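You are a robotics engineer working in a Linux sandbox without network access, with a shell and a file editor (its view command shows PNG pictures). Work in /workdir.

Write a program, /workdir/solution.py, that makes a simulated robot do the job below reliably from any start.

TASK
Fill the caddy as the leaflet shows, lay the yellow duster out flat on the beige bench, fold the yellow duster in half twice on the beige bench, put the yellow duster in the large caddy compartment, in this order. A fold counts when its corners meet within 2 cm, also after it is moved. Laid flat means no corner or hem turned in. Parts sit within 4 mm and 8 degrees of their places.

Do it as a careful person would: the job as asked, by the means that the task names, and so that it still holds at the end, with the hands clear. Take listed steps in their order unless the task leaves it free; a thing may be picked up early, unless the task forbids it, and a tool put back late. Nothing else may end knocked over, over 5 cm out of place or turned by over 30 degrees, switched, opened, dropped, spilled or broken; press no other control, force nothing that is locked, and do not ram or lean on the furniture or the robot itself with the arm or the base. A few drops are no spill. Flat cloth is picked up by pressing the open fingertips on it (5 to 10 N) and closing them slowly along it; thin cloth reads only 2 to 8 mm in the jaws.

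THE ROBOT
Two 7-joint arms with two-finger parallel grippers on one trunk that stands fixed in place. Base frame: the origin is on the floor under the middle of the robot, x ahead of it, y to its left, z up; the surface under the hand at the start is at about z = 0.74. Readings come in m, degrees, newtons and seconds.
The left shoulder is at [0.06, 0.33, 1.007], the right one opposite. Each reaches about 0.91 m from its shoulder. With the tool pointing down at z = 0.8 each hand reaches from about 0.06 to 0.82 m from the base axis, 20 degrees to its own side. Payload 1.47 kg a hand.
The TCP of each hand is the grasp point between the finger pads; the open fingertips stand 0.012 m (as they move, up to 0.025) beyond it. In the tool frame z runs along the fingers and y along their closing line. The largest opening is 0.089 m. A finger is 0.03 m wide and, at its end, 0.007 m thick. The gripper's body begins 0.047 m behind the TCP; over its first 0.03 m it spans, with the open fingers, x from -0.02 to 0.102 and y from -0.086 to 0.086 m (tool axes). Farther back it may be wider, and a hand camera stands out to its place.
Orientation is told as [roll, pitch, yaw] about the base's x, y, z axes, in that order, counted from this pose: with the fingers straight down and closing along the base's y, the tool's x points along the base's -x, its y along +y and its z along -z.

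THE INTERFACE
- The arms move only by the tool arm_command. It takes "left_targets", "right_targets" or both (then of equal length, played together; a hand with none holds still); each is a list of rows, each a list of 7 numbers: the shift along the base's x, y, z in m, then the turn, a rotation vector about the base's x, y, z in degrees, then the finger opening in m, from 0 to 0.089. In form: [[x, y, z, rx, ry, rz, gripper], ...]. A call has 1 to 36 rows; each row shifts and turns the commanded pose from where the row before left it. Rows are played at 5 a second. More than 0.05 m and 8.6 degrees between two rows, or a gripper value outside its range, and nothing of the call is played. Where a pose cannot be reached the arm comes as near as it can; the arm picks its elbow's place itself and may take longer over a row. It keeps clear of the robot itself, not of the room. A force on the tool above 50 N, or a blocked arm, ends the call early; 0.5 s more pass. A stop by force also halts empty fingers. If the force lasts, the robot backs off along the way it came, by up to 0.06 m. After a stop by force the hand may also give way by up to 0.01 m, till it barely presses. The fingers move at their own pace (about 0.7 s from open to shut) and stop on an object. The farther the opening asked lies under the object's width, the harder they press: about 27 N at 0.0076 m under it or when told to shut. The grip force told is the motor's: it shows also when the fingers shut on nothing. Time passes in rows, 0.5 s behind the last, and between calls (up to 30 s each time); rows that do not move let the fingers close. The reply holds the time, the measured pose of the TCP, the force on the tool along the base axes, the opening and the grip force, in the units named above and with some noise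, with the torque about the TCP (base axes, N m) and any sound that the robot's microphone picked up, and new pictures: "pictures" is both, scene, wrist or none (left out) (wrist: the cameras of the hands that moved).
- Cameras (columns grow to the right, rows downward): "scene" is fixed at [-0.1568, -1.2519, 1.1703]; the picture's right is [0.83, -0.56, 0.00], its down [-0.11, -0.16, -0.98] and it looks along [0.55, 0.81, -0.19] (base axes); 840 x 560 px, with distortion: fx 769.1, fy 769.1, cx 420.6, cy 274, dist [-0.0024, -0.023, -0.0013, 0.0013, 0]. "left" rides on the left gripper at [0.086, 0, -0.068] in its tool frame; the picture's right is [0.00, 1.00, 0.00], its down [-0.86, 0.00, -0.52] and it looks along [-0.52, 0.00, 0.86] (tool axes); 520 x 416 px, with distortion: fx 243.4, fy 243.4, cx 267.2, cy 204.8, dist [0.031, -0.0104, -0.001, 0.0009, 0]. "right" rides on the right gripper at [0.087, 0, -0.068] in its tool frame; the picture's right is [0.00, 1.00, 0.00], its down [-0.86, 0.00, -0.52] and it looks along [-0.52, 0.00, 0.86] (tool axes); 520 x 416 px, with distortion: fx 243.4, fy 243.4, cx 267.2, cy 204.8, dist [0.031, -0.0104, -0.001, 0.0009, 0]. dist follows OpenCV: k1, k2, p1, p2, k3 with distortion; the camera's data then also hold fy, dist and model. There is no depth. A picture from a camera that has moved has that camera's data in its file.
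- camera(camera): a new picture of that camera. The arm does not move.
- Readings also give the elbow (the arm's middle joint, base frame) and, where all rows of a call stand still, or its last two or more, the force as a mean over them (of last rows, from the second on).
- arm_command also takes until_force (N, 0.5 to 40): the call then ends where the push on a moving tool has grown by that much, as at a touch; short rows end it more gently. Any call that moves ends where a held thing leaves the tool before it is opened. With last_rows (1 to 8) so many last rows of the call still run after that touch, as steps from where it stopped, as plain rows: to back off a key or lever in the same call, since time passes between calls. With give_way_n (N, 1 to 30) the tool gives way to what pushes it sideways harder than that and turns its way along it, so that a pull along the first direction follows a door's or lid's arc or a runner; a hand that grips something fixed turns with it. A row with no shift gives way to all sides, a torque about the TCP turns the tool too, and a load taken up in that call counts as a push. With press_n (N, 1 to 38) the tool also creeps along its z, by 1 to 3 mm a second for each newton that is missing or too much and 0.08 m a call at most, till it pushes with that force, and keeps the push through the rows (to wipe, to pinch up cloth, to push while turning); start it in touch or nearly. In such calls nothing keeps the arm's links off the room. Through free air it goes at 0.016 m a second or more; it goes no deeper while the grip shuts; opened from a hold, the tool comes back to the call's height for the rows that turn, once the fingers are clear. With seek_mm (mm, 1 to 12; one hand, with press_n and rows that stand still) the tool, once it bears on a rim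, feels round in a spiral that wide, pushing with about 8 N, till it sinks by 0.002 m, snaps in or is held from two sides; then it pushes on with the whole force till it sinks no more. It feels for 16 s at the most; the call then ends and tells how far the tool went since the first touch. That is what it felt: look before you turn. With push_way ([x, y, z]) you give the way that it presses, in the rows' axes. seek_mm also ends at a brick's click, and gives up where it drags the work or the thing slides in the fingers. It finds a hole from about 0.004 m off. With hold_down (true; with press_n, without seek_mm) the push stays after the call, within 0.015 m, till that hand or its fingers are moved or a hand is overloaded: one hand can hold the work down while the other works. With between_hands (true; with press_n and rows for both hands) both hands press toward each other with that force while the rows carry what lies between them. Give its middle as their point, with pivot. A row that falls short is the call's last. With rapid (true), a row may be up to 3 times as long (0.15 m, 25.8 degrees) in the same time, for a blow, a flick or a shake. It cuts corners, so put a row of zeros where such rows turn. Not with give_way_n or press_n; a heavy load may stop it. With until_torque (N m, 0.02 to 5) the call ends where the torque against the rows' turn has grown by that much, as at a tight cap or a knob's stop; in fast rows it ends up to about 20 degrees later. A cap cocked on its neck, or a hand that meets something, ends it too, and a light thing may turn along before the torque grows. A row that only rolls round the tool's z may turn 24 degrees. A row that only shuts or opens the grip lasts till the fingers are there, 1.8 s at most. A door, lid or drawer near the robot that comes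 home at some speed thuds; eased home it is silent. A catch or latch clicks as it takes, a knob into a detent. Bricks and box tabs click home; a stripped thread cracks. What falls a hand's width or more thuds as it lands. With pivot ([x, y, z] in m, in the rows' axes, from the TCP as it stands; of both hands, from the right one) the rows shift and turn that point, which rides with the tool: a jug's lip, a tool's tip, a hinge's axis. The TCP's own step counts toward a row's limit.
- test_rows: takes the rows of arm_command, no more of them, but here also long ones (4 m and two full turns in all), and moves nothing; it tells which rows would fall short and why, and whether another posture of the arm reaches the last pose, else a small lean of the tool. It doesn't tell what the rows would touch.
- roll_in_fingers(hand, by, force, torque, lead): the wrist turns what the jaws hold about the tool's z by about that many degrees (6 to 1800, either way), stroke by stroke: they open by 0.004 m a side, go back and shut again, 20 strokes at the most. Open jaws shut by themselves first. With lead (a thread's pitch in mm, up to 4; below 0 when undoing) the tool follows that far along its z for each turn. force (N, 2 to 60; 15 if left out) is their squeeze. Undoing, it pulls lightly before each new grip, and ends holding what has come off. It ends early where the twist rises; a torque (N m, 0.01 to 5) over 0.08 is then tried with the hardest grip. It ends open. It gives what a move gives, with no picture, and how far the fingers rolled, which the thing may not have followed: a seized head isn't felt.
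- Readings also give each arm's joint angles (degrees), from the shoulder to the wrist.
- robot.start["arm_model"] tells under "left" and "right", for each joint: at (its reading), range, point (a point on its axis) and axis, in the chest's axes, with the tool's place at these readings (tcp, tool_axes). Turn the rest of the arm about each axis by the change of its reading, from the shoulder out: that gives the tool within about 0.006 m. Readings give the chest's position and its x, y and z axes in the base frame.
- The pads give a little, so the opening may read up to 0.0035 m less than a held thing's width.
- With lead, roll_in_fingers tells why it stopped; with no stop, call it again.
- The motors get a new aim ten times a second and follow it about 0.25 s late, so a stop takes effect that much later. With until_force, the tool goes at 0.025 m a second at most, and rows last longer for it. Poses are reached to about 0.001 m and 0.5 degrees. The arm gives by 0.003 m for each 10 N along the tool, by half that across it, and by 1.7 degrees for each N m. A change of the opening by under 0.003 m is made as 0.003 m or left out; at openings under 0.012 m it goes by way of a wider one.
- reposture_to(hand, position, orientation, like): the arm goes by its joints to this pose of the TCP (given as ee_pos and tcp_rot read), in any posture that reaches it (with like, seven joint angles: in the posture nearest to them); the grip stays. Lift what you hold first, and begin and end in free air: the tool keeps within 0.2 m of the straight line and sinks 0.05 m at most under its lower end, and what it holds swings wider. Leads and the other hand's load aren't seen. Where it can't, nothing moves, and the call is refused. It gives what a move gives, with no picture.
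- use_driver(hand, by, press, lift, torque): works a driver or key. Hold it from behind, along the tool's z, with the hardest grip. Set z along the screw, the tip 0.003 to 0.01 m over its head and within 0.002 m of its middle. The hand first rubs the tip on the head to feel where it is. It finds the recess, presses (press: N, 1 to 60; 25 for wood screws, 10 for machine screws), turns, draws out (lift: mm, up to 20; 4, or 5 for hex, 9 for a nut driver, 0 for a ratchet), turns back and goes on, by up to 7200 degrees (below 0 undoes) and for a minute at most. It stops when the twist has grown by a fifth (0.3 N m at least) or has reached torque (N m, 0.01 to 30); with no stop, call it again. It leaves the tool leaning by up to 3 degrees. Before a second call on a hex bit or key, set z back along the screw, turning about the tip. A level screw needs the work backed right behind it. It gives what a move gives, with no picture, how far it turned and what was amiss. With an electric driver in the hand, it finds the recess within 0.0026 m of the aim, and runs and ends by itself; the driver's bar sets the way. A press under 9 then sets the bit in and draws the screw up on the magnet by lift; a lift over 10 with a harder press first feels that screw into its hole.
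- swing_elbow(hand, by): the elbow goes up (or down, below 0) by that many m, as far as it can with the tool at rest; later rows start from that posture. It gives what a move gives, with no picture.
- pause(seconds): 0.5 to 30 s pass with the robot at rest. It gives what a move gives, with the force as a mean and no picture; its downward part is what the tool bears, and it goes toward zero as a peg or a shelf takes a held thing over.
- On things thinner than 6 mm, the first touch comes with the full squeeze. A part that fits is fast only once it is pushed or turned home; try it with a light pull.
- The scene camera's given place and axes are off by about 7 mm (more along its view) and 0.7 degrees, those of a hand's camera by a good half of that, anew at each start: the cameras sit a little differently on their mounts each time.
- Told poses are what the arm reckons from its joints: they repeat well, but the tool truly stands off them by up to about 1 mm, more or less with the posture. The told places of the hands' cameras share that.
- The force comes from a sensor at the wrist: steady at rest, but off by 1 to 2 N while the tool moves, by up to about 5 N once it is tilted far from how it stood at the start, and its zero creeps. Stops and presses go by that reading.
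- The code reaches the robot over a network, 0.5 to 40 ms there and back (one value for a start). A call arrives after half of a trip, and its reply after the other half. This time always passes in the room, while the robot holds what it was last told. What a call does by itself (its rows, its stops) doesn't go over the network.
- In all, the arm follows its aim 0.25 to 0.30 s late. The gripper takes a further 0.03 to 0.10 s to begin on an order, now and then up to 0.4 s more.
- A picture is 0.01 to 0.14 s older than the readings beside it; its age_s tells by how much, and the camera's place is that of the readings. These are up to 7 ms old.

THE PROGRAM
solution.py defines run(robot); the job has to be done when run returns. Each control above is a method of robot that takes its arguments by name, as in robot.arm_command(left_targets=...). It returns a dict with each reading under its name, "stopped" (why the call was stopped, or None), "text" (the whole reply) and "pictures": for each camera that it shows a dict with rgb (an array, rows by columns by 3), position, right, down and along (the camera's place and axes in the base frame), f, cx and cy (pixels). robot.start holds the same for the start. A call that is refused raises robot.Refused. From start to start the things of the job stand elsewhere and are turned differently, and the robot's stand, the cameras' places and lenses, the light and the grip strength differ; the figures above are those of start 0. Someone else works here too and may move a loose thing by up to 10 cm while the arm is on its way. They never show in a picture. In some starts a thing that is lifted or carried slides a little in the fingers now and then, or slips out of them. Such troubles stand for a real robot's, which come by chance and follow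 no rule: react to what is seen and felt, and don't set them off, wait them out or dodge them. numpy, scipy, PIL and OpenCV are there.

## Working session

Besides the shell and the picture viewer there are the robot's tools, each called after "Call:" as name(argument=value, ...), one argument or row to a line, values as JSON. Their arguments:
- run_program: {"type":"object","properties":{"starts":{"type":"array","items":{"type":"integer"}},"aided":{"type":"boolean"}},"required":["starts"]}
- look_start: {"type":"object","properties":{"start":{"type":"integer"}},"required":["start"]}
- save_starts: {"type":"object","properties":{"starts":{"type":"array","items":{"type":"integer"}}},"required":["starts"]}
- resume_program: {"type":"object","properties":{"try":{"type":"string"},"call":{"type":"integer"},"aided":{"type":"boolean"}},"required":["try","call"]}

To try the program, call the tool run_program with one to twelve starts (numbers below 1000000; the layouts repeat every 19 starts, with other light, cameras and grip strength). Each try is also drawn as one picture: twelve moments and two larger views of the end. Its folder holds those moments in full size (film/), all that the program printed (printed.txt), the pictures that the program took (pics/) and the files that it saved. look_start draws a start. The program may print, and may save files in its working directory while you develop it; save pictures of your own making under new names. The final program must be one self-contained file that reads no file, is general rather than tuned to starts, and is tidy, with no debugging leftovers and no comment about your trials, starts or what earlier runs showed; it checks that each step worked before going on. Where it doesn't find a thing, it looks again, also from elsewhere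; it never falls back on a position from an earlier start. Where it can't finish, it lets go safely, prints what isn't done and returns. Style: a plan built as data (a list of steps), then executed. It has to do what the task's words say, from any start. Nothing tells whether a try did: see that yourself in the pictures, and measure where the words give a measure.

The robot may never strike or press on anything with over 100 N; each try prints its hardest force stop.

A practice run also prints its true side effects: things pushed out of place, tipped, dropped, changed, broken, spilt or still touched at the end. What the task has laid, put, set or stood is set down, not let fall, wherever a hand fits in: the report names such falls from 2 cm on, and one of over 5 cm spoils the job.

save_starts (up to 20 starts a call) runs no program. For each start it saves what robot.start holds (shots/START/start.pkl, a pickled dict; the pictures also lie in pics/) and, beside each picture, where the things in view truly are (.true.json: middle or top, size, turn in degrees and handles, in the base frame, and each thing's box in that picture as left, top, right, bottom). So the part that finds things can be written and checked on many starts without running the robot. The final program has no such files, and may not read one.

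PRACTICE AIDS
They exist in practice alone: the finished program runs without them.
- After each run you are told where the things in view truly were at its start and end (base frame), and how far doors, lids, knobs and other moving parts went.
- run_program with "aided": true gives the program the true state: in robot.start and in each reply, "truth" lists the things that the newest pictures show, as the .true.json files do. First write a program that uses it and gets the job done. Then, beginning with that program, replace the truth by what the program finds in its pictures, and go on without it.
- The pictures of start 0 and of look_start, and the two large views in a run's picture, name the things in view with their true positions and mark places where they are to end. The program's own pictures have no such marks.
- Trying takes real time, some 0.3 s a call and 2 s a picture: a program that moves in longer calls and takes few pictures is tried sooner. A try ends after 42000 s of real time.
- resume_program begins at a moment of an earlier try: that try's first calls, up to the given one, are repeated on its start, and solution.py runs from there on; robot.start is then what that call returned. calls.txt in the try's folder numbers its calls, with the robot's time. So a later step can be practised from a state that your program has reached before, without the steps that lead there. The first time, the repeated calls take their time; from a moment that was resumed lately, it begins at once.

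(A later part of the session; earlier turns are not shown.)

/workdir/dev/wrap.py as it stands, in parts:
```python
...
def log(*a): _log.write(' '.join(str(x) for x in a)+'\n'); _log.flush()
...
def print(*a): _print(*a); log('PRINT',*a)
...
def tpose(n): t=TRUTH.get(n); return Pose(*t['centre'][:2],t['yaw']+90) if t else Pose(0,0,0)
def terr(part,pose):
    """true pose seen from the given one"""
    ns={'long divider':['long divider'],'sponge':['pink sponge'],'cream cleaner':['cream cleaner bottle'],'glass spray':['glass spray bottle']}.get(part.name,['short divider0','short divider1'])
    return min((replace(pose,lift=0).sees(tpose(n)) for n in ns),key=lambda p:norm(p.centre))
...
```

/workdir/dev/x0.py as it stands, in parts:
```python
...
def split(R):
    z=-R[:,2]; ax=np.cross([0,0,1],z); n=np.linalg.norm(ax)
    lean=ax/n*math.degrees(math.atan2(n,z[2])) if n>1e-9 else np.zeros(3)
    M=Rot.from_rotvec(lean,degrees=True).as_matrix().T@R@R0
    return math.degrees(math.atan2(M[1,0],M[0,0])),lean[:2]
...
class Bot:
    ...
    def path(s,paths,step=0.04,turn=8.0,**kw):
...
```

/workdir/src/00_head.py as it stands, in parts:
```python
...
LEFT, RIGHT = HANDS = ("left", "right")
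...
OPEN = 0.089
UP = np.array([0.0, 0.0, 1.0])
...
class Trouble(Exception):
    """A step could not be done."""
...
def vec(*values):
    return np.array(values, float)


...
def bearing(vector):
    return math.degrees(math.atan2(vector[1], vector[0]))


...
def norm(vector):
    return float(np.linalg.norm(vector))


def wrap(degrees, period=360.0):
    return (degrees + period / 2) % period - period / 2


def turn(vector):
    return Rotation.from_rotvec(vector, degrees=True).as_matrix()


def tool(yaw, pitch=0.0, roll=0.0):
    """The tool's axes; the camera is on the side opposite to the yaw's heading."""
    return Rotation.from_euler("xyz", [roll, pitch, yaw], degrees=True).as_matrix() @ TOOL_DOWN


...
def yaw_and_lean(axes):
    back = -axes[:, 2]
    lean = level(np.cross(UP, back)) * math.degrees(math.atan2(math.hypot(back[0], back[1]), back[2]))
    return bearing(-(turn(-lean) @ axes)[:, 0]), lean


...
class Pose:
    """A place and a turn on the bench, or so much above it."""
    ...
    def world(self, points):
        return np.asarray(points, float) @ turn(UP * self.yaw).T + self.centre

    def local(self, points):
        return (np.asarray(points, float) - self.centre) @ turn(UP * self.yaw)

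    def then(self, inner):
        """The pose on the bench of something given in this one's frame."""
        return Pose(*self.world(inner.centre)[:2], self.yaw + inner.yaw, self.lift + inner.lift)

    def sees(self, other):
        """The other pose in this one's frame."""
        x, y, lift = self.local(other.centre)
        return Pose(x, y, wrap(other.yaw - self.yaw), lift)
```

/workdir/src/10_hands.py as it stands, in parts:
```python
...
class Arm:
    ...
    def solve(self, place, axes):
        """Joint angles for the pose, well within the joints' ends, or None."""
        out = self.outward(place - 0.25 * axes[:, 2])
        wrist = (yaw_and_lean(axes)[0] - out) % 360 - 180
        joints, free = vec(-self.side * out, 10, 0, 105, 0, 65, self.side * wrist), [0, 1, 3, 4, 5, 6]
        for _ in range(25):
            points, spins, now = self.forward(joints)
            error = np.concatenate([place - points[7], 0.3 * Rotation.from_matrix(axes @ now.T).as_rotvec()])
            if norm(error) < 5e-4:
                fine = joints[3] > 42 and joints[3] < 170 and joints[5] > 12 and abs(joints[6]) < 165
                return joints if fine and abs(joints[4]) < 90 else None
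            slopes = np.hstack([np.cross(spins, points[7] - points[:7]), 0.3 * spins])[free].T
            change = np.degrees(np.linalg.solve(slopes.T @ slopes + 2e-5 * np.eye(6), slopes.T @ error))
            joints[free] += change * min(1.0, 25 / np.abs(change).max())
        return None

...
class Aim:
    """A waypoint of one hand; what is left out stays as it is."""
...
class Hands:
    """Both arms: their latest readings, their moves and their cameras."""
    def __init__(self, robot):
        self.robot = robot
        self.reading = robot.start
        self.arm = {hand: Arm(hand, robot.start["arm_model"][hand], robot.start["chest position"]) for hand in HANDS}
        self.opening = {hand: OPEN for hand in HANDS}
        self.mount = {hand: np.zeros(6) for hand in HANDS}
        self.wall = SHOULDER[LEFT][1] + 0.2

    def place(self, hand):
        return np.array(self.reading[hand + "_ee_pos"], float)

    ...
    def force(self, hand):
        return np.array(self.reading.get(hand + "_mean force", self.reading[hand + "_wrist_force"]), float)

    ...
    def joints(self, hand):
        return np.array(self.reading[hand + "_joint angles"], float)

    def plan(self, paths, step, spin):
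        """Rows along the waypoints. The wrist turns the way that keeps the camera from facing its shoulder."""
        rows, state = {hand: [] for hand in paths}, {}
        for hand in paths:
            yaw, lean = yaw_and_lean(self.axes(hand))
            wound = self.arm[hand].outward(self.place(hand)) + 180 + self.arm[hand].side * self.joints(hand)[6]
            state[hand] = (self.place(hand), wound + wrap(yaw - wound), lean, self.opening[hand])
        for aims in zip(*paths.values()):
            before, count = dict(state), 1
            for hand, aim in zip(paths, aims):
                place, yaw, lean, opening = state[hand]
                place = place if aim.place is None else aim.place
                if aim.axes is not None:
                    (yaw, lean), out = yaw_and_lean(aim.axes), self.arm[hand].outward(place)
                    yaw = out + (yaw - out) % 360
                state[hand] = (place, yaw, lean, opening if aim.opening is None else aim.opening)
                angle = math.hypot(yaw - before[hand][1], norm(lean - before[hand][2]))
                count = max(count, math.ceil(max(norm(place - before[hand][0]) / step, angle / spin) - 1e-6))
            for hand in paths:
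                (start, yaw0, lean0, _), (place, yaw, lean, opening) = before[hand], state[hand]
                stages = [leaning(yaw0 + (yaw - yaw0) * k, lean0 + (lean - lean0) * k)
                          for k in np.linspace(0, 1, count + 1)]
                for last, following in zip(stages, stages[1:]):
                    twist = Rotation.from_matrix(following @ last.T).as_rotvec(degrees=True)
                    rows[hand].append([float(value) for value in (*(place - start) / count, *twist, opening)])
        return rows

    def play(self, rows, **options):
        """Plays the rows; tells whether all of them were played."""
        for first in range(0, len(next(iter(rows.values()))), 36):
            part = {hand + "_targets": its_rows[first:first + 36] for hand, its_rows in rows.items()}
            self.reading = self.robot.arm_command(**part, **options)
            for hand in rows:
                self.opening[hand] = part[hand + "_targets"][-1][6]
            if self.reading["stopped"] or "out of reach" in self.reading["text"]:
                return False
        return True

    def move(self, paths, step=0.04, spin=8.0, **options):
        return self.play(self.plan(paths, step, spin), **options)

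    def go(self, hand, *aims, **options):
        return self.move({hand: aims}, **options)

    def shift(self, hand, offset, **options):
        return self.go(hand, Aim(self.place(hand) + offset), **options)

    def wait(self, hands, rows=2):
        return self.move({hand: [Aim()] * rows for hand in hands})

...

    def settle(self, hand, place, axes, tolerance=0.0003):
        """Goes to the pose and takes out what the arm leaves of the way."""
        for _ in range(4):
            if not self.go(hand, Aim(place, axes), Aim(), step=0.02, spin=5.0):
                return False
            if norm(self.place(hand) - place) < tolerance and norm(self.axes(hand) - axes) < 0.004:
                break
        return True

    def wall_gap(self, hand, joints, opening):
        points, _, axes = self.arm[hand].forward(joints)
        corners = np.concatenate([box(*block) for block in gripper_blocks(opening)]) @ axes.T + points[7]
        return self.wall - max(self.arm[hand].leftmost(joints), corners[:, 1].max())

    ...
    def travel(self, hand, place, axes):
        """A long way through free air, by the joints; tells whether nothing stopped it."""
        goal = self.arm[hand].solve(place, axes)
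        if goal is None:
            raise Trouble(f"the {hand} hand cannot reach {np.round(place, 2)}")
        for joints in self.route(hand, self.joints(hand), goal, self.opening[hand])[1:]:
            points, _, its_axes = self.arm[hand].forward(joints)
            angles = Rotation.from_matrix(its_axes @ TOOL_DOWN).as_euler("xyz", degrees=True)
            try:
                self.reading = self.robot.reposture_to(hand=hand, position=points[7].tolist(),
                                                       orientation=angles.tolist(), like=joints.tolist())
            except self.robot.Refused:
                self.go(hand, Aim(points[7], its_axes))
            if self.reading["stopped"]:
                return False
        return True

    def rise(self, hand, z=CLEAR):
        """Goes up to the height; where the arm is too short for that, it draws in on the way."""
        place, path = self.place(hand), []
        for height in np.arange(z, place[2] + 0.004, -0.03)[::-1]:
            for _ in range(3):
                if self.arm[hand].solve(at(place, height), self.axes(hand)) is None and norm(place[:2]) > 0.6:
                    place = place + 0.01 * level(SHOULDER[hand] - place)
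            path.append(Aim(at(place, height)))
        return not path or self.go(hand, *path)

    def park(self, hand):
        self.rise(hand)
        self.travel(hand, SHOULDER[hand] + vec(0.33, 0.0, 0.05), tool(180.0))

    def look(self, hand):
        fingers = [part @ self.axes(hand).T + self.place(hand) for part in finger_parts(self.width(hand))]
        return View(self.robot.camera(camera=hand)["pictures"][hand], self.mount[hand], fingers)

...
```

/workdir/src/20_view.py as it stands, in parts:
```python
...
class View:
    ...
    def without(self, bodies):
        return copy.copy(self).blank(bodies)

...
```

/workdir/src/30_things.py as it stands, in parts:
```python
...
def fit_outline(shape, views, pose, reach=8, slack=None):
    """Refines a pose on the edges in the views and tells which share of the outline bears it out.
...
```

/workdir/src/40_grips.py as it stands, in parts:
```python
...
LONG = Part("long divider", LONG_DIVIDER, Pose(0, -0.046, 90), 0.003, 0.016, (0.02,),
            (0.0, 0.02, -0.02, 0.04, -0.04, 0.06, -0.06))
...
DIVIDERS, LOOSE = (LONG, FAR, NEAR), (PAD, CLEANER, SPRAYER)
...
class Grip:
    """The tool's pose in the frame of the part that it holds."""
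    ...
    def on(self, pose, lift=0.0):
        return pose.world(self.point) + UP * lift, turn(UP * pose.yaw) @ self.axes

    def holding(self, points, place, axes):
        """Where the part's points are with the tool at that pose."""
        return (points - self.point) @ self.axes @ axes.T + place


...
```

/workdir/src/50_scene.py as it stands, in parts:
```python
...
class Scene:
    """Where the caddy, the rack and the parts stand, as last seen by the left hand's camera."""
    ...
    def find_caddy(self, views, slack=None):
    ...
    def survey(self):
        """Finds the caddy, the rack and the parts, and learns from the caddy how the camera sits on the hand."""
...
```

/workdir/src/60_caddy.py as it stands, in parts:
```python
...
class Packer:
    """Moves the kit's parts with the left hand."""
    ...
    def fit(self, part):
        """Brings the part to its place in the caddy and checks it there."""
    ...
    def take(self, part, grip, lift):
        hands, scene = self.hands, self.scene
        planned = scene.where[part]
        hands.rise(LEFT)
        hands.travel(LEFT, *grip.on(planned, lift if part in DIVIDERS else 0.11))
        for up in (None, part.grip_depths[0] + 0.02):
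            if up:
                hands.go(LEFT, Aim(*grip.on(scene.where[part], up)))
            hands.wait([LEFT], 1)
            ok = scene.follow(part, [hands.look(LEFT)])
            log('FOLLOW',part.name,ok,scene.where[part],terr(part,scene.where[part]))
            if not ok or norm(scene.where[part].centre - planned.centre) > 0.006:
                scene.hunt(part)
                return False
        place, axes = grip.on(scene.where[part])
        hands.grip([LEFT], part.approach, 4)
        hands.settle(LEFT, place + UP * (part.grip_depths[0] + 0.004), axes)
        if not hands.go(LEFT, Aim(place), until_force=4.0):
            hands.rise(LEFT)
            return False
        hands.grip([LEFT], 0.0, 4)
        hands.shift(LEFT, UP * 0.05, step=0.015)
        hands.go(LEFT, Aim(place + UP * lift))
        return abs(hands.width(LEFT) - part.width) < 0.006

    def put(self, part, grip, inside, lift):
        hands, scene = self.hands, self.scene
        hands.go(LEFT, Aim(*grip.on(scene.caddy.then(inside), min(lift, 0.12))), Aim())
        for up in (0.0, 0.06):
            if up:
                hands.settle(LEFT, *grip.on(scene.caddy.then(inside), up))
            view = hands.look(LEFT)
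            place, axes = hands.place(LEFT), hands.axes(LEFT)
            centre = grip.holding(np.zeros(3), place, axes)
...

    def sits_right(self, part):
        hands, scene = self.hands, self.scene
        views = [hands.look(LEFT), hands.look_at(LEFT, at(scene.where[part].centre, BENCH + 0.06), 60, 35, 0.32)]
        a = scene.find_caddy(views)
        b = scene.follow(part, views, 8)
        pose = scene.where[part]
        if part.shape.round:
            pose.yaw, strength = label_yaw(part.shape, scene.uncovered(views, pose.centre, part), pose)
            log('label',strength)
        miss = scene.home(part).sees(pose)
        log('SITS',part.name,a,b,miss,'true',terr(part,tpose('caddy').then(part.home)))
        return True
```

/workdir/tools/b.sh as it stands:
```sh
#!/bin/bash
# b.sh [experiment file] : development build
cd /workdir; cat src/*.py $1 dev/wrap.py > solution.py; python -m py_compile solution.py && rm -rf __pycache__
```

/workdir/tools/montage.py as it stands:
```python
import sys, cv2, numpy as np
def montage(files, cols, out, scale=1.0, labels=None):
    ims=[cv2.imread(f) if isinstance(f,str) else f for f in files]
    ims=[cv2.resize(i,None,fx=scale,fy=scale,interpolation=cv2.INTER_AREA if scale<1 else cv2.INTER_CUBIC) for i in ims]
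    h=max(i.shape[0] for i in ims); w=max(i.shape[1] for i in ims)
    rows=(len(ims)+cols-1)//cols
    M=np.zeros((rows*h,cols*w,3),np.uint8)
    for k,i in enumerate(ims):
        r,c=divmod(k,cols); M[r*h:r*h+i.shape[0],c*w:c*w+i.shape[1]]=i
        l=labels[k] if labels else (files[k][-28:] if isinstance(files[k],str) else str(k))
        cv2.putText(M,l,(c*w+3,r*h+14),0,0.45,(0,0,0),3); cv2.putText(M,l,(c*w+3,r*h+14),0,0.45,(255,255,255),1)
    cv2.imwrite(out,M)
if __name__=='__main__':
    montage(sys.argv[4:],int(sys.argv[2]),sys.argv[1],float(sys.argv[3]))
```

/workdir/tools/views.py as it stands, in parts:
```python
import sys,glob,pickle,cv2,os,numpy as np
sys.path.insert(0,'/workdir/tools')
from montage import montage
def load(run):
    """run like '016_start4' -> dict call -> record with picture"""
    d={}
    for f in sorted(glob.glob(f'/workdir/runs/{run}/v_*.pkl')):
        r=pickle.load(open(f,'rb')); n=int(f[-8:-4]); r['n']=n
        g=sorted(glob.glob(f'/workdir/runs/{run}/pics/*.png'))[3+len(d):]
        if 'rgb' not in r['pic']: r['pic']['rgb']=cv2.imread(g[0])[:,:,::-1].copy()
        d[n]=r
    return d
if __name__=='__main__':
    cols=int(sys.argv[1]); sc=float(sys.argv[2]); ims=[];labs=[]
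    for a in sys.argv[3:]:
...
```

Call:
run_program(
  starts=[1,8],
  aided=true,
)

```text
start 1: the program ran to its end; ended at 65 s after 53 calls; force stops 0; side effects: kit long is still touched; picture: runs/019_start1/film.png
truly, at the start (base frame, m): caddy middle [0.52, 0.41, 0.765], turned -90.0 degrees; long divider middle [0.344, 0.41, 0.765], turned -90.0 degrees; short divider middle [0.379, 0.476, 0.765], turned -90.0 degrees; short divider middle [0.379, 0.344, 0.765], turned -90.0 degrees; glass spray bottle middle [0.267, 0.348, 0.816], turned -33.0 degrees; cream cleaner bottle middle [0.355, 0.6, 0.811], turned -24.0 degrees; pink sponge middle [0.293, 0.475, 0.77], turned -78.0 degrees; yellow duster middle [0.482, -0.068, 0.754], its own corners [[0.515, 0.018, 0.741], [0.594, -0.031, 0.745], [0.425, -0.22, 0.741], [0.361, 0.004, 0.741]], 40% lying open; beige bench top [0.53, -0.28, 0.74], turned -90.0 degrees; large caddy compartment top [0.52, 0.464, 0.743], turned -90.0 degrees; leaflet middle [0.734, 0.41, 0.873], turned -90.0 degrees
truly, at the end (base frame, m): caddy middle [0.52, 0.41, 0.765], turned -90.0 degrees; long divider middle [0.52, 0.366, 0.809], turned 0.0 degrees; short divider middle [0.379, 0.476, 0.765], turned -90.0 degrees; short divider middle [0.379, 0.344, 0.765], turned -90.0 degrees; glass spray bottle middle [0.267, 0.348, 0.816], turned -33.0 degrees; cream cleaner bottle middle [0.355, 0.6, 0.811], turned -24.0 degrees; pink sponge middle [0.293, 0.475, 0.77], turned -78.0 degrees; yellow duster middle [0.482, -0.068, 0.754], its own corners [[0.515, 0.018, 0.741], [0.594, -0.031, 0.745], [0.425, -0.22, 0.741], [0.361, 0.004, 0.741]], 40% lying open; beige bench top [0.53, -0.28, 0.74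], turned -90.0 degrees; large caddy compartment top [0.52, 0.464, 0.743], turned -90.0 degrees; leaflet middle [0.734, 0.41, 0.873], turned -90.0 degrees
TROUBLE blocked

start 8: the program ran to its end; ended at 60 s after 51 calls; force stops 0; side effects: kit long is still touched; picture: runs/019_start8/film.png
truly, at the start (base frame, m): caddy middle [0.72, 0.41, 0.765], turned -90.0 degrees; long divider middle [0.544, 0.41, 0.765], turned -90.0 degrees; short divider middle [0.579, 0.476, 0.765], turned -90.0 degrees; short divider middle [0.579, 0.344, 0.765], turned -90.0 degrees; glass spray bottle middle [0.494, 0.25, 0.816], turned 73.0 degrees; cream cleaner bottle middle [0.464, 0.323, 0.811], turned 174.0 degrees; pink sponge middle [0.468, 0.408, 0.77], turned -100.0 degrees; yellow duster middle [0.698, 0.001, 0.756], its own corners [[0.752, 0.065, 0.741], [0.795, -0.027, 0.741], [0.556, -0.037, 0.741], [0.717, 0.089, 0.741]], 32% lying open; beige bench top [0.73, -0.28, 0.74], turned -90.0 degrees; large caddy compartment top [0.72, 0.464, 0.743], turned -90.0 degrees
truly, at the end (base frame, m): caddy middle [0.721, 0.41, 0.765], turned -90.0 degrees; long divider middle [0.72, 0.362, 0.808], turned 180.0 degrees; short divider middle [0.579, 0.476, 0.765], turned -90.0 degrees; short divider middle [0.579, 0.344, 0.765], turned -90.0 degrees; glass spray bottle middle [0.494, 0.25, 0.816], turned 73.0 degrees; cream cleaner bottle middle [0.464, 0.323, 0.811], turned 174.0 degrees; pink sponge middle [0.468, 0.408, 0.77], turned -100.0 degrees; yellow duster middle [0.698, 0.001, 0.756], its own corners [[0.752, 0.065, 0.741], [0.795, -0.027, 0.741], [0.556, -0.037, 0.741], [0.717, 0.089, 0.741]], 32% lying open; beige bench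 top [0.73, -0.28, 0.74], turned -90.0 degrees; large caddy compartment top [0.721, 0.464, 0.743], turned -90.0 degrees; leaflet middle [0.934, 0.41, 0.873], turned -90.0 degrees
TROUBLE blocked
```

```bash
cd /workdir; grep -hv '^  #' runs/019_*/log.txt | cut -c1-260; tail -14 runs/019_start1/log.txt | cut -c1-190; python - <<'EOF'
import sys; sys.path.insert(0,'/workdir/tools')
from views import load
for r in ('019_start1','019_start8'): print(list(load(r)))
EOF
python tools/views.py 3 1.0 019_start1:"*range(30,60)" 019_start8:"*range(42,60)"
```

```text
SURVEY [ 0.0037 -0.0019 -0.0044 -0.0171  0.0967 -0.2567] (0.5,0.3,0.12) [(-0.5,-0.3,0.00), (-0.5,-0.3,0.00), (-0.5,-0.3,0.00), (-0.6,0.4,-0.01), (-1.6,-1.2,66.00), (0.1,0.6,57.00)]
PLAN long divider (344.5,410.3,0.00) (520.6,364.3,90.12) 0.18 [ 0.     -0.0168  0.7912] (90.0, array([-10.,   0.,   0.]))
FOLLOW long divider True (344.6,410.1,0.02) (-0.6,-0.1,-0.02)
FOLLOW long divider True (343.9,409.7,0.10) (0.1,0.3,-0.10)
HOVER 0.0 caddy (0.1,-0.3,0.01) 1.0 held (-1.9,-0.5,0.18) 1.0
HOVER 0.06 caddy (-0.3,0.3,-0.00) 1.0 held (0.3,0.0,0.03) 0.97
DOWN long divider 0.0435 [-0.3  0.  -0.1] [0.01, -0.05, -0.01]
PRINT TROUBLE blocked
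SURVEY [0.0029 0.0023 0.0003 0.8433 0.1275 0.0092] (-1.8,-2.6,-0.16) [(1.8,2.6,0.00), (1.8,2.6,0.00), (1.8,2.6,0.00), (1.3,1.6,-0.03), (1.2,-0.0,-96.00), (1.9,0.9,163.00)]
PLAN long divider (542.2,407.4,0.00) (718.1,361.4,-90.16) 0.18 [0.     0.02   0.7915] (-90.00000000000001, array([ 0., -0.,  0.]))
FOLLOW long divider True (543.0,408.0,-0.21) (1.0,2.0,0.21)
FOLLOW long divider True (543.3,408.0,-0.15) (0.7,2.0,0.15)
HOVER 0.0 caddy (0.0,0.3,0.15) 0.97 held (0.0,0.0,0.00) 0.0
HOVER 0.06 caddy (-0.1,0.9,0.00) 0.83 held (-0.6,0.0,-0.18) 0.86
DOWN long divider 0.0424 [ 0.  -0.1  0. ] [0.03, -0.02, 0.0]
PRINT TROUBLE blocked
  #43 56s/50 settle<put<fit l:[0.5382 0.3657 0.8522] [ -0.1  10. -179.9] F[-0.3 -0.2 -0.1] T[ 0.03 -0.06 -0.01] w0.0028 j[-7, 6, 3, 134, 1, 30, -5]
  #44 57s/51 settle<put<fit l:[0.5371 0.3664 0.851 ] [ 0.3 10.2 179.7] F[ 0.  0. -0.1] T[-0.01 -0.02 -0.01] w0.0028 j[-7, 6, 3, 134, 2, 30, -7]
  #45 58s/52 settle<put<fit l:[0.5366 0.3655 0.8512] [  0.1  9.6 -179.9] F[-0.1 -0.2 -0.3] T[ 0.04 -0.03 -0.01] w0.0028 j[-7, 6, 3, 134, 1, 31, -5]
  #46 59s/53 settle<put<fit l:[0.5372 0.3658 0.8509] [ -0.1  10.1 -179.9] F[-0.4 -0.2 -0.1] T[ 0.04 -0.08 0. ] w0.0028 j[-7, 6, 3, 134, 1, 30, -5]
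  #47 camera left put<fit
HOVER 0.06 caddy (-0.3,0.3,-0.00) 1.0 held (0.3,0.0,0.03) 0.97
  #48 60s/55 settle<put<fit l:[0.5369 0.3657 0.8438] [ -0.1  10.1 -179.9] F[-0.2 -0.4 -0.1] T[ 0.07 -0.03 0. ] w0.0028 j[-7, 6, 3, 135, 1, 29, -5]
  #49 61s/56 settle<put<fit l:[0.5368 0.3658 0.8449] [ -0.1 10.1 179.6] F[-0.2 -0.1 -0.4] T[ 0.02 -0.04 -0.01] w0.0028 j[-7, 6, 3, 135, 1, 29, -6]
  #50 62s/57 settle<put<fit l:[0.5372 0.3661 0.8438] [  0.1  9.6 -179.8] F[-0.3 0. -0.3] T[ 0.01 -0.07 -0.01] w0.0028 j[-7, 7, 3, 134, 1, 30, -5]
  #51 63s/58 settle<put<fit l:[0.5371 0.3665 0.8443] [ 0.  10.4 179.8] F[-0.1 0. -0.2] T[ 0.02 -0.03 -0.01] w0.0028 j[-7, 6, 3, 135, 1, 28, -6]
  #52 65s/59 put<fit l:[0.5373 0.3664 0.8347] [ 0.  10. 179.8] F[-0.3 0. -0.1] T[ 0.01 -0.05 -0.01] w0.0028 j[-7, 8, 2, 135, 1, 27, -6] stopped in row 1 (left hand): the force on the tool ch
DOWN long divider 0.0435 [-0.3  0.  -0.1] [0.01, -0.05, -0.01]
  #53 camera left put<fit
PRINT TROUBLE blocked
[6, 9, 12, 15, 18, 21, 24, 27, 30, 42, 47, 53]
[4, 7, 10, 13, 16, 19, 22, 25, 28, 40, 45, 51]
```

View /workdir/viz/m.png

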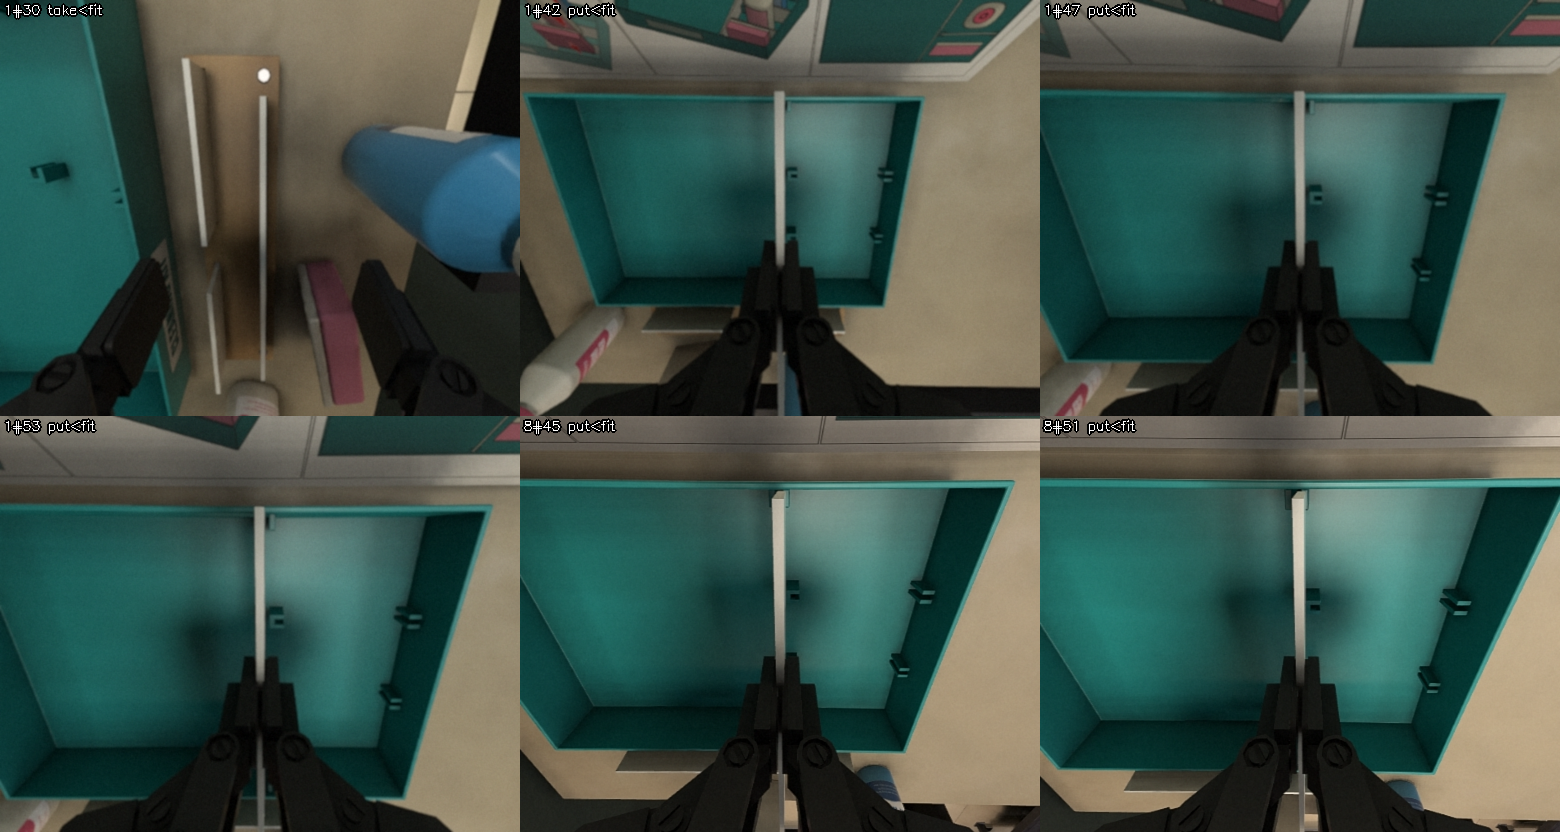

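```bash
cd /workdir; cat > dev/e.py <<'EOF'
def run(robot):
    H=Hands(robot)
    H.park(RIGHT)
    H.travel(LEFT,vec(0.55,0.2,0.95),tool(180))
    def rows(rs,**kw):
        H.play({LEFT:[[*map(float,r),0.089] for r in rs]},**kw); log('R',rs[0],len(rs),np.round((H.place(LEFT)-vec(0.55,0.2,0.9))*1000,1),H.reading['left_tcp_rot'],H.reading['left_joint angles'])
    Z=[0]*6
    rows([[0,0,-0.025,0,0,0]]*2)
    for i in range(4): rows([Z])
    for i in range(2): H.reading=robot.pause(seconds=1.0); log('P',np.round((H.place(LEFT)-vec(0.55,0.2,0.9))*1000,1),H.reading['left_tcp_rot'])
    for d in (1,1,1,1,-1,-1,-1,-1): rows([[0,0.0003*d,0,0,0,0]])
    for d in (1,1,1,1,-1,-1,-1,-1): rows([[0.0003*d,0,0,0,0,0]])
    for d in (1,1,1,1,-1,-1,-1,-1): rows([[0,0,0,0,0,0.1*d]])
    for d in (1,1,1,1,-1,-1,-1,-1): rows([[0,0,0.005*d,0,0,0]])
    for d in (1,1,-1,-1): rows([[0,0,0.001*d,0,0,0]]*10,until_force=3)
EOF
tools/b.sh dev/e.py
```

```text
(no output)
```

Call:
run_program(
  starts=[1],
  aided=true,
)

```text
start 1: the program ran to its end; ended at 49 s after 47 calls; force stops 0; side effects: none; picture: runs/020_start1/film.png
truly, at the start (base frame, m): caddy middle [0.52, 0.41, 0.765], turned -90.0 degrees; long divider middle [0.344, 0.41, 0.765], turned -90.0 degrees; short divider middle [0.379, 0.476, 0.765], turned -90.0 degrees; short divider middle [0.379, 0.344, 0.765], turned -90.0 degrees; glass spray bottle middle [0.267, 0.348, 0.816], turned -33.0 degrees; cream cleaner bottle middle [0.355, 0.6, 0.811], turned -24.0 degrees; pink sponge middle [0.293, 0.475, 0.77], turned -78.0 degrees; yellow duster middle [0.482, -0.068, 0.754], its own corners [[0.515, 0.018, 0.741], [0.594, -0.031, 0.745], [0.425, -0.22, 0.741], [0.361, 0.004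, 0.741]], 40% lying open; beige bench top [0.53, -0.28, 0.74], turned -90.0 degrees; large caddy compartment top [0.52, 0.464, 0.743], turned -90.0 degrees; leaflet middle [0.734, 0.41, 0.873], turned -90.0 degrees
truly, at the end (base frame, m): caddy middle [0.52, 0.41, 0.765], turned -90.0 degrees; long divider middle [0.344, 0.41, 0.765], turned -90.0 degrees; short divider middle [0.379, 0.476, 0.765], turned -90.0 degrees; short divider middle [0.379, 0.344, 0.765], turned -90.0 degrees; glass spray bottle middle [0.267, 0.348, 0.816], turned -33.0 degrees; cream cleaner bottle middle [0.355, 0.6, 0.811], turned -24.0 degrees; pink sponge middle [0.293, 0.475, 0.77], turned -78.0 degrees; yellow duster middle [0.482, -0.068, 0.754], its own corners [[0.515, 0.018, 0.741], [0.594, -0.031, 0.745], [0.425, -0.22, 0.741], [0.361, 0.004, 0.741]], 40% lying open; beige bench top [0.53, -0.28, 0.74], turned -90.0 degrees; large caddy compartment top [0.52, 0.464, 0.743], turned -90.0 degrees; leaflet middle [0.734, 0.41, 0.873], turned -90.0 degrees
```

```bash
cd /workdir; grep -hv '^  #' runs/020_*/log.txt | cut -c1-260
```

```text
R [0, 0, -0.025, 0, 0, 0] 2 [0.  0.2 0.3] [0.0, 0.0, 179.9] [15.6, 11.0, -0.8, 114.8, 0.2, 54.2, 14.6]
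R [0, 0, 0, 0, 0, 0] 1 [-0.1  0.3  0.2] [0.0, 0.0, 179.9] [15.6, 11.0, -0.8, 114.8, 0.2, 54.2, 14.6]
R [0, 0, 0, 0, 0, 0] 1 [0.  0.3 0.3] [0.0, 0.0, 179.9] [15.6, 11.0, -0.8, 114.8, 0.2, 54.2, 14.6]
R [0, 0, 0, 0, 0, 0] 1 [0.  0.3 0.2] [0.0, 0.0, 179.9] [15.6, 11.0, -0.8, 114.8, 0.2, 54.2, 14.6]
R [0, 0, 0, 0, 0, 0] 1 [0.  0.3 0.2] [0.0, 0.0, 179.9] [15.6, 11.0, -0.8, 114.8, 0.2, 54.2, 14.6]
P [0.  0.3 0.2] [0.0, 0.0, 179.9]
P [0.  0.3 0.3] [0.0, 0.0, 179.9]
R [0, 0.0003, 0, 0, 0, 0] 1 [0.  0.3 0.3] [0.0, 0.0, 179.9] [15.6, 11.0, -0.8, 114.8, 0.2, 54.2, 14.6]
R [0, 0.0003, 0, 0, 0, 0] 1 [0.  0.3 0.3] [0.0, 0.0, 179.9] [15.6, 11.0, -0.8, 114.8, 0.2, 54.2, 14.6]
R [0, 0.0003, 0, 0, 0, 0] 1 [0.  0.3 0.2] [0.0, 0.0, 179.9] [15.6, 11.0, -0.8, 114.8, 0.2, 54.2, 14.6]
R [0, 0.0003, 0, 0, 0, 0] 1 [-0.5  1.4  0.3] [0.0, 0.0, 180.0] [15.5, 10.9, -0.8, 114.9, 0.2, 54.1, 14.5]
R [0, -0.0003, 0, 0, 0, 0] 1 [-0.5  1.3  0.3] [0.0, 0.0, 179.9] [15.5, 10.9, -0.8, 114.9, 0.2, 54.1, 14.5]
R [0, -0.0003, 0, 0, 0, 0] 1 [-0.2  0.1  0.1] [0.0, 0.0, 179.9] [15.6, 11.0, -0.8, 114.8, 0.2, 54.2, 14.6]
R [0, -0.0003, 0, 0, 0, 0] 1 [-0.1  0.2  0.1] [0.0, 0.0, 179.9] [15.6, 11.0, -0.8, 114.8, 0.2, 54.2, 14.6]
R [0, -0.0003, 0, 0, 0, 0] 1 [-0.1  0.2  0.1] [0.0, 0.0, 179.9] [15.6, 11.0, -0.8, 114.8, 0.2, 54.2, 14.6]
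R [0.0003, 0, 0, 0, 0, 0] 1 [-0.1  0.2  0.1] [0.0, 0.0, 179.9] [15.6, 11.0, -0.8, 114.8, 0.2, 54.2, 14.6]
R [0.0003, 0, 0, 0, 0, 0] 1 [-0.1  0.2  0.1] [0.0, 0.0, 179.9] [15.6, 11.0, -0.8, 114.8, 0.2, 54.2, 14.6]
R [0.0003, 0, 0, 0, 0, 0] 1 [ 1.1 -0.2  0. ] [0.0, 0.0, 179.9] [15.6, 11.3, -0.8, 114.4, 0.2, 54.2, 14.7]
R [0.0003, 0, 0, 0, 0, 0] 1 [ 1.  -0.1  0. ] [0.0, 0.0, 179.9] [15.6, 11.3, -0.8, 114.5, 0.2, 54.2, 14.7]
R [-0.0003, 0, 0, 0, 0, 0] 1 [ 1.1 -0.2  0. ] [0.0, 0.0, 179.9] [15.6, 11.3, -0.8, 114.5, 0.2, 54.2, 14.7]
R [-0.0003, 0, 0, 0, 0, 0] 1 [ 1.1 -0.1  0. ] [0.0, 0.0, 179.9] [15.6, 11.3, -0.8, 114.5, 0.2, 54.2, 14.7]
R [-0.0003, 0, 0, 0, 0, 0] 1 [0.6 0.1 0.3] [0.0, 0.0, 179.9] [15.6, 11.2, -0.8, 114.6, 0.2, 54.2, 14.7]
R [-0.0003, 0, 0, 0, 0, 0] 1 [0.6 0.  0.3] [0.0, 0.0, 179.9] [15.6, 11.2, -0.8, 114.6, 0.2, 54.2, 14.7]
R [0, 0, 0, 0, 0, 0.1] 1 [0.6 0.  0.3] [0.0, 0.0, 179.9] [15.6, 11.2, -0.8, 114.6, 0.2, 54.2, 14.7]
R [0, 0, 0, 0, 0, 0.1] 1 [0.6 0.  0.3] [0.0, 0.0, 179.9] [15.6, 11.2, -0.8, 114.6, 0.2, 54.2, 14.7]
R [0, 0, 0, 0, 0, 0.1] 1 [-0.4 -0.5  0.1] [0.0, 0.0, -179.6] [15.7, 11.0, -0.8, 114.8, 0.2, 54.1, 15.2]
R [0, 0, 0, 0, 0, 0.1] 1 [-0.3 -0.5  0.1] [0.0, 0.0, -179.6] [15.7, 11.0, -0.8, 114.8, 0.2, 54.1, 15.2]
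R [0, 0, 0, 0, 0, -0.1] 1 [-0.3 -0.5  0.1] [0.0, 0.0, -179.6] [15.7, 11.0, -0.8, 114.8, 0.2, 54.1, 15.2]
R [0, 0, 0, 0, 0, -0.1] 1 [-0.3 -0.5  0.1] [0.0, 0.0, -179.6] [15.7, 11.0, -0.8, 114.8, 0.2, 54.1, 15.2]
R [0, 0, 0, 0, 0, -0.1] 1 [-0.3 -0.5  0.1] [0.0, 0.0, 179.9] [15.6, 11.0, -0.7, 114.8, 0.2, 54.1, 14.7]
R [0, 0, 0, 0, 0, -0.1] 1 [-0.3 -0.5  0. ] [0.0, 0.0, 180.0] [15.6, 11.0, -0.7, 114.8, 0.2, 54.1, 14.7]
R [0, 0, 0.005, 0, 0, 0] 1 [0.5 0.3 5.4] [0.0, 0.0, 180.0] [15.6, 10.7, -0.8, 114.3, 0.2, 55.0, 14.7]
R [0, 0, 0.005, 0, 0, 0] 1 [0.1 0.2 9.8] [0.0, 0.1, 179.9] [15.6, 10.3, -0.8, 114.0, 0.2, 55.6, 14.7]
R [0, 0, 0.005, 0, 0, 0] 1 [-0.1  0.1 14.9] [0.0, 0.0, 179.9] [15.6, 10.0, -0.7, 113.6, 0.2, 56.4, 14.7]
R [0, 0, 0.005, 0, 0, 0] 1 [-0.2  0.1 19.9] [0.0, 0.0, 179.9] [15.5, 9.6, -0.7, 113.2, 0.1, 57.1, 14.7]
R [0, 0, -0.005, 0, 0, 0] 1 [-0.1  0.2 14.7] [0.0, 0.0, 179.9] [15.5, 10.0, -0.7, 113.6, 0.2, 56.4, 14.7]
R [0, 0, -0.005, 0, 0, 0] 1 [ 0.5  0.2 10.3] [0.0, 0.0, 179.9] [15.5, 10.4, -0.7, 113.9, 0.2, 55.7, 14.7]
R [0, 0, -0.005, 0, 0, 0] 1 [-0.5 -0.6  4.2] [0.0, 0.0, 179.9] [15.5, 10.8, -0.7, 114.4, 0.2, 54.9, 14.7]
R [0, 0, -0.005, 0, 0, 0] 1 [-0.1 -0.3  0.2] [0.0, 0.0, 179.9] [15.5, 11.0, -0.7, 114.8, 0.2, 54.2, 14.7]
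R [0, 0, 0.001, 0, 0, 0] 10 [ 0.1  0.1 10.4] [0.0, 0.1, 179.9] [15.5, 10.3, -0.7, 114.0, 0.1, 55.7, 14.7]
R [0, 0, 0.001, 0, 0, 0] 10 [-0.1 -0.7 20.2] [0.0, 0.0, 179.9] [15.5, 9.6, -0.6, 113.1, 0.1, 57.2, 14.8]
R [0, 0, -0.001, 0, 0, 0] 10 [ 0.2 -0.2 10.1] [0.0, 0.0, 179.9] [15.5, 10.4, -0.6, 113.9, 0.1, 55.7, 14.7]
R [0, 0, -0.001, 0, 0, 0] 10 [-0.1 -0.2 -0.1] [0.0, 0.0, 180.0] [15.4, 11.1, -0.6, 114.8, 0.1, 54.1, 14.7]
```

```bash
cd /workdir; python - <<'EOF'
p='src/10_hands.py'; s=open(p).read()
s=s.replace('''        self.opening = {hand: OPEN for hand in HANDS}
''','''        self.aim = {hand: Aim(self.place(hand), self.axes(hand), OPEN) for hand in HANDS}
''')
s=s.replace('''            yaw, lean = yaw_and_lean(self.axes(hand))
            wound =''','''            yaw, lean = yaw_and_lean(self.aim[hand].axes)
            wound =''')
s=s.replace("state[hand] = (self.place(hand), wound + wrap(yaw - wound), lean, self.opening[hand])","state[hand] = (self.aim[hand].place, wound + wrap(yaw - wound), lean, self.aim[hand].opening)")
a=s.index('    def play('); b=s.index('    def move(')
s=s[:a]+'''    def note_aim(self, hand, place, axes, opening):
        """Keeps track of the commanded pose, from which rows count; the readings take out its drift."""
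        shift, twist = self.place(hand) - place, Rotation.from_matrix(self.axes(hand) @ axes.T).as_rotvec(degrees=True)
        trust = 1.0 if self.reading["stopped"] or norm(shift) > 0.002 or norm(twist) > 1.0 else 0.3
        self.aim[hand] = Aim(place + trust * shift, turn(trust * twist) @ axes, opening)

    def play(self, rows, **options):
        """Plays the rows; tells whether all of them were played."""
        for first in range(0, len(next(iter(rows.values()))), 36):
            parts = {hand: its_rows[first:first + 36] for hand, its_rows in rows.items()}
            self.reading = self.robot.arm_command(**{hand + "_targets": parts[hand] for hand in parts}, **options)
            for hand, part in parts.items():
                place, axes = self.aim[hand].place, self.aim[hand].axes
                for row in part:
                    place, axes = place + row[:3], turn(row[3:6]) @ axes
                self.note_aim(hand, place, axes, part[-1][6])
            if self.reading["stopped"] or "out of reach" in self.reading["text"]:
                return False
        return True

'''+s[b:]
s=s.replace("Aim(self.place(hand) + offset)","Aim(self.aim[hand].place + offset)")
a=s.index('    def settle('); b=s.index('    def wall_gap(')
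s=s[:a]+s[b:]
s=s.replace("goal, self.opening[hand])[1:]","goal, self.aim[hand].opening)[1:]")
s=s.replace('''like=joints.tolist())
''','''like=joints.tolist())
                self.note_aim(hand, points[7], its_axes, self.aim[hand].opening)
''')
s=s.replace("place, path = self.place(hand), []","place, path = self.aim[hand].place, []")
s=s.replace("if norm(error) < 5e-4:","if norm(error) < 1e-4:")
open(p,'w').write(s)

p='src/60_caddy.py'; s=open(p).read()
s=s.replace("hands.settle(LEFT, place + UP * (part.grip_depths[0] + 0.004), axes)","hands.go(LEFT, Aim(place + UP * (part.grip_depths[0] + 0.004), axes))")
a=s.index('    def put('); b=s.index('    def sits_right')
s=s[:a]+'''    def sight_held(self, part, grip):
        """Looks at the caddy and at a held divider; gives the grip as it is now."""
        hands, scene = self.hands, self.scene
        hands.wait([LEFT], 1)
        view, axes = hands.look(LEFT), hands.axes(LEFT)
        top = grip.holding(UP * part.shape.top, hands.place(LEFT), axes)
        held = Pose(top[0], top[1], bearing((axes @ grip.axes.T)[:, 0]), top[2] - part.shape.top)
        before = scene.caddy
        ok = scene.find_caddy([view.without([held.world(part.shape.body)])])
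        seen, support = fit_outline(part.shape, [view], held, 5)
        slid = held.sees(seen)
        log('HOVER caddy',ok,before.sees(scene.caddy),'held',slid,round(support,2))
        if part in DIVIDERS and support > 0.5:
            return Grip(slid.local(grip.point), turn(-UP * slid.yaw) @ grip.axes)
        return grip

    def lower(self, grip, pose, force):
        """Lowers the part until it touches; tells how far over the pose that is."""
        self.hands.go(LEFT, Aim(*grip.on(pose, -0.005)), until_force=force)
        return self.hands.place(LEFT)[2] - grip.on(pose)[0][2]

    def slot_in(self, part, grip, inside):
        """Feels for the slot: first lengthwise past the caddy's rim, then sideways between the ribs."""
        hands, along, across = self.hands, 0, 0
        nudges = vec(0, 1, -1, 0, 2, -2, 1, -1, 3, -3) * 0.0007
        goal = self.scene.caddy.then(inside)
        while max(along, across) < len(nudges):
            aim = goal.then(Pose(nudges[across], nudges[along], 0))
            to_wall = -self.scene.caddy.world(vec(0, 1, 0)) + self.scene.caddy.centre
            if part is LONG:
                hands.go(LEFT, Aim(*grip.on(aim, 0.051)), step=0.02)
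            else:
                place, axes = grip.on(aim)
                hands.go(LEFT, Aim(place + UP * 0.051 - 0.002 * to_wall, axes), step=0.02)
                if hands.go(LEFT, Aim(place + UP * 0.03 - 0.002 * to_wall), until_force=3.0):
                    aim = replace(aim, x=aim.x + 0.0005 * to_wall[0], y=aim.y + 0.0005 * to_wall[1])
                    hands.go(LEFT, Aim(*grip.on(aim, 0.027)))
            height = self.lower(grip, aim, 3.0)
            e=goal.local(grip.holding(UP*0.765,hands.place(LEFT),hands.axes(LEFT)))
            log('DOWN',part.name,along,across,round(height,4),np.round(e[:2]*1000,1),hands.force(LEFT),hands.reading['left_torque'],hands.reading['text'].split('\\n')[-1][:0])
            if height < 0.012:
                return True
            along, across = (along + 1, across) if height > 0.0455 else (along, across + 1)
            hands.shift(LEFT, UP * (0.051 - height), step=0.02)
        return False

    def put(self, part, grip, inside, lift):
        hands, scene = self.hands, self.scene
        scene.where.pop(part, None)
        hands.go(LEFT, Aim(*grip.on(scene.caddy.then(inside), min(lift, 0.12))))
        grip = self.sight_held(part, grip)
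        if part in DIVIDERS:
            hands.go(LEFT, Aim(*grip.on(scene.caddy.then(inside), 0.07)))
            grip = self.sight_held(part, grip)
            if not self.slot_in(part, grip, inside):
                hands.look(LEFT)
                raise Trouble('blocked')
        goal = scene.caddy.then(inside)
        if part in LOOSE:
            hands.go(LEFT, Aim(*grip.on(goal, 0.06)))
            log('DOWN',part.name,round(self.lower(grip, goal, 2.0),4))
        hands.grip([LEFT], part.width + 0.01)
        hands.shift(LEFT, UP * 0.04, step=0.02)
        hands.go(LEFT, Aim(*grip.on(goal, lift), OPEN))
        scene.where[part] = goal
        return True

'''+s[b:]
open(p,'w').write(s)
EOF
cat > dev/e.py <<'EOF'
def run(robot):
    H=Hands(robot); S=Scene(H); P=Packer(H,S)
    H.park(RIGHT)
    S.survey()
    log('SURVEY',H.mount[LEFT],tpose('caddy').sees(S.caddy),[terr(p,q) for p,q in S.where.items()])
    try:
        for p in DIVIDERS+LOOSE: P.fit(p)
    except Trouble as e: print('TROUBLE',e); return
    H.park(LEFT)
EOF
tools/b.sh dev/e.py
```

```text
(no output)
```

Call:
run_program(
  starts=[1,8],
  aided=true,
)

```text
start 1: the program ran to its end; ended at 225 s after 194 calls; force stops 0; side effects: kit sponge is still touched; picture: runs/021_start1/film.png
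truly, at the start (base frame, m): caddy middle [0.52, 0.41, 0.765], turned -90.0 degrees; long divider middle [0.344, 0.41, 0.765], turned -90.0 degrees; short divider middle [0.379, 0.476, 0.765], turned -90.0 degrees; short divider middle [0.379, 0.344, 0.765], turned -90.0 degrees; glass spray bottle middle [0.267, 0.348, 0.816], turned -33.0 degrees; cream cleaner bottle middle [0.355, 0.6, 0.811], turned -24.0 degrees; pink sponge middle [0.293, 0.475, 0.77], turned -78.0 degrees; yellow duster middle [0.482, -0.068, 0.754], its own corners [[0.515, 0.018, 0.741], [0.594, -0.031, 0.745], [0.425, -0.22, 0.741], [0.361, 0.004, 0.741]], 40% lying open; beige bench top [0.53, -0.28, 0.74], turned -90.0 degrees; large caddy compartment top [0.52, 0.464, 0.743], turned -90.0 degrees; leaflet middle [0.734, 0.41, 0.873], turned -90.0 degrees
truly, at the end (base frame, m): caddy middle [0.522, 0.41, 0.765], turned -90.0 degrees; long divider middle [0.521, 0.364, 0.766], turned 0.0 degrees; short divider middle [0.488, 0.309, 0.766], turned -90.0 degrees; short divider middle [0.556, 0.309, 0.766], turned 90.0 degrees; glass spray bottle middle [0.267, 0.348, 0.816], turned -33.0 degrees; cream cleaner bottle middle [0.355, 0.6, 0.811], turned -24.0 degrees; pink sponge middle [0.294, 0.476, 0.949], turned -78.0 degrees; yellow duster middle [0.482, -0.068, 0.754], its own corners [[0.515, 0.018, 0.741], [0.594, -0.031, 0.745], [0.425, -0.22, 0.741], [0.361, 0.004, 0.741]], 40% lying open; beige bench top [0.53, -0.28, 0.74], turned -90.0 degrees; large caddy compartment top [0.521, 0.464, 0.743], turned -90.0 degrees
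TROUBLE the sponge is not in its place

start 8: the program ran to its end; ended at 252 s after 218 calls; force stops 0; side effects: kit sponge is still touched; picture: runs/021_start8/film.png
truly, at the start (base frame, m): caddy middle [0.72, 0.41, 0.765], turned -90.0 degrees; long divider middle [0.544, 0.41, 0.765], turned -90.0 degrees; short divider middle [0.579, 0.476, 0.765], turned -90.0 degrees; short divider middle [0.579, 0.344, 0.765], turned -90.0 degrees; glass spray bottle middle [0.494, 0.25, 0.816], turned 73.0 degrees; cream cleaner bottle middle [0.464, 0.323, 0.811], turned 174.0 degrees; pink sponge middle [0.468, 0.408, 0.77], turned -100.0 degrees; yellow duster middle [0.698, 0.001, 0.756], its own corners [[0.752, 0.065, 0.741], [0.795, -0.027, 0.741], [0.556, -0.037, 0.741], [0.717, 0.089, 0.741]], 32% lying open; beige bench top [0.73, -0.28, 0.74], turned -90.0 degrees; large caddy compartment top [0.72, 0.464, 0.743], turned -90.0 degrees
truly, at the end (base frame, m): caddy middle [0.718, 0.405, 0.765], turned -91.0 degrees; long divider middle [0.718, 0.359, 0.766], turned 179.0 degrees; short divider middle [0.683, 0.305, 0.766], turned 89.0 degrees; short divider middle [0.751, 0.304, 0.766], turned 89.0 degrees; glass spray bottle middle [0.494, 0.25, 0.816], turned 73.0 degrees; cream cleaner bottle middle [0.464, 0.323, 0.811], turned 174.0 degrees; pink sponge middle [0.462, 0.39, 0.949], turned -97.0 degrees; yellow duster middle [0.698, 0.001, 0.756], its own corners [[0.752, 0.065, 0.741], [0.795, -0.027, 0.741], [0.556, -0.037, 0.741], [0.717, 0.089, 0.741]], 32% lying open; beige bench top [0.73, -0.28, 0.74], turned -90.0 degrees
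TROUBLE the sponge is not in its place
```

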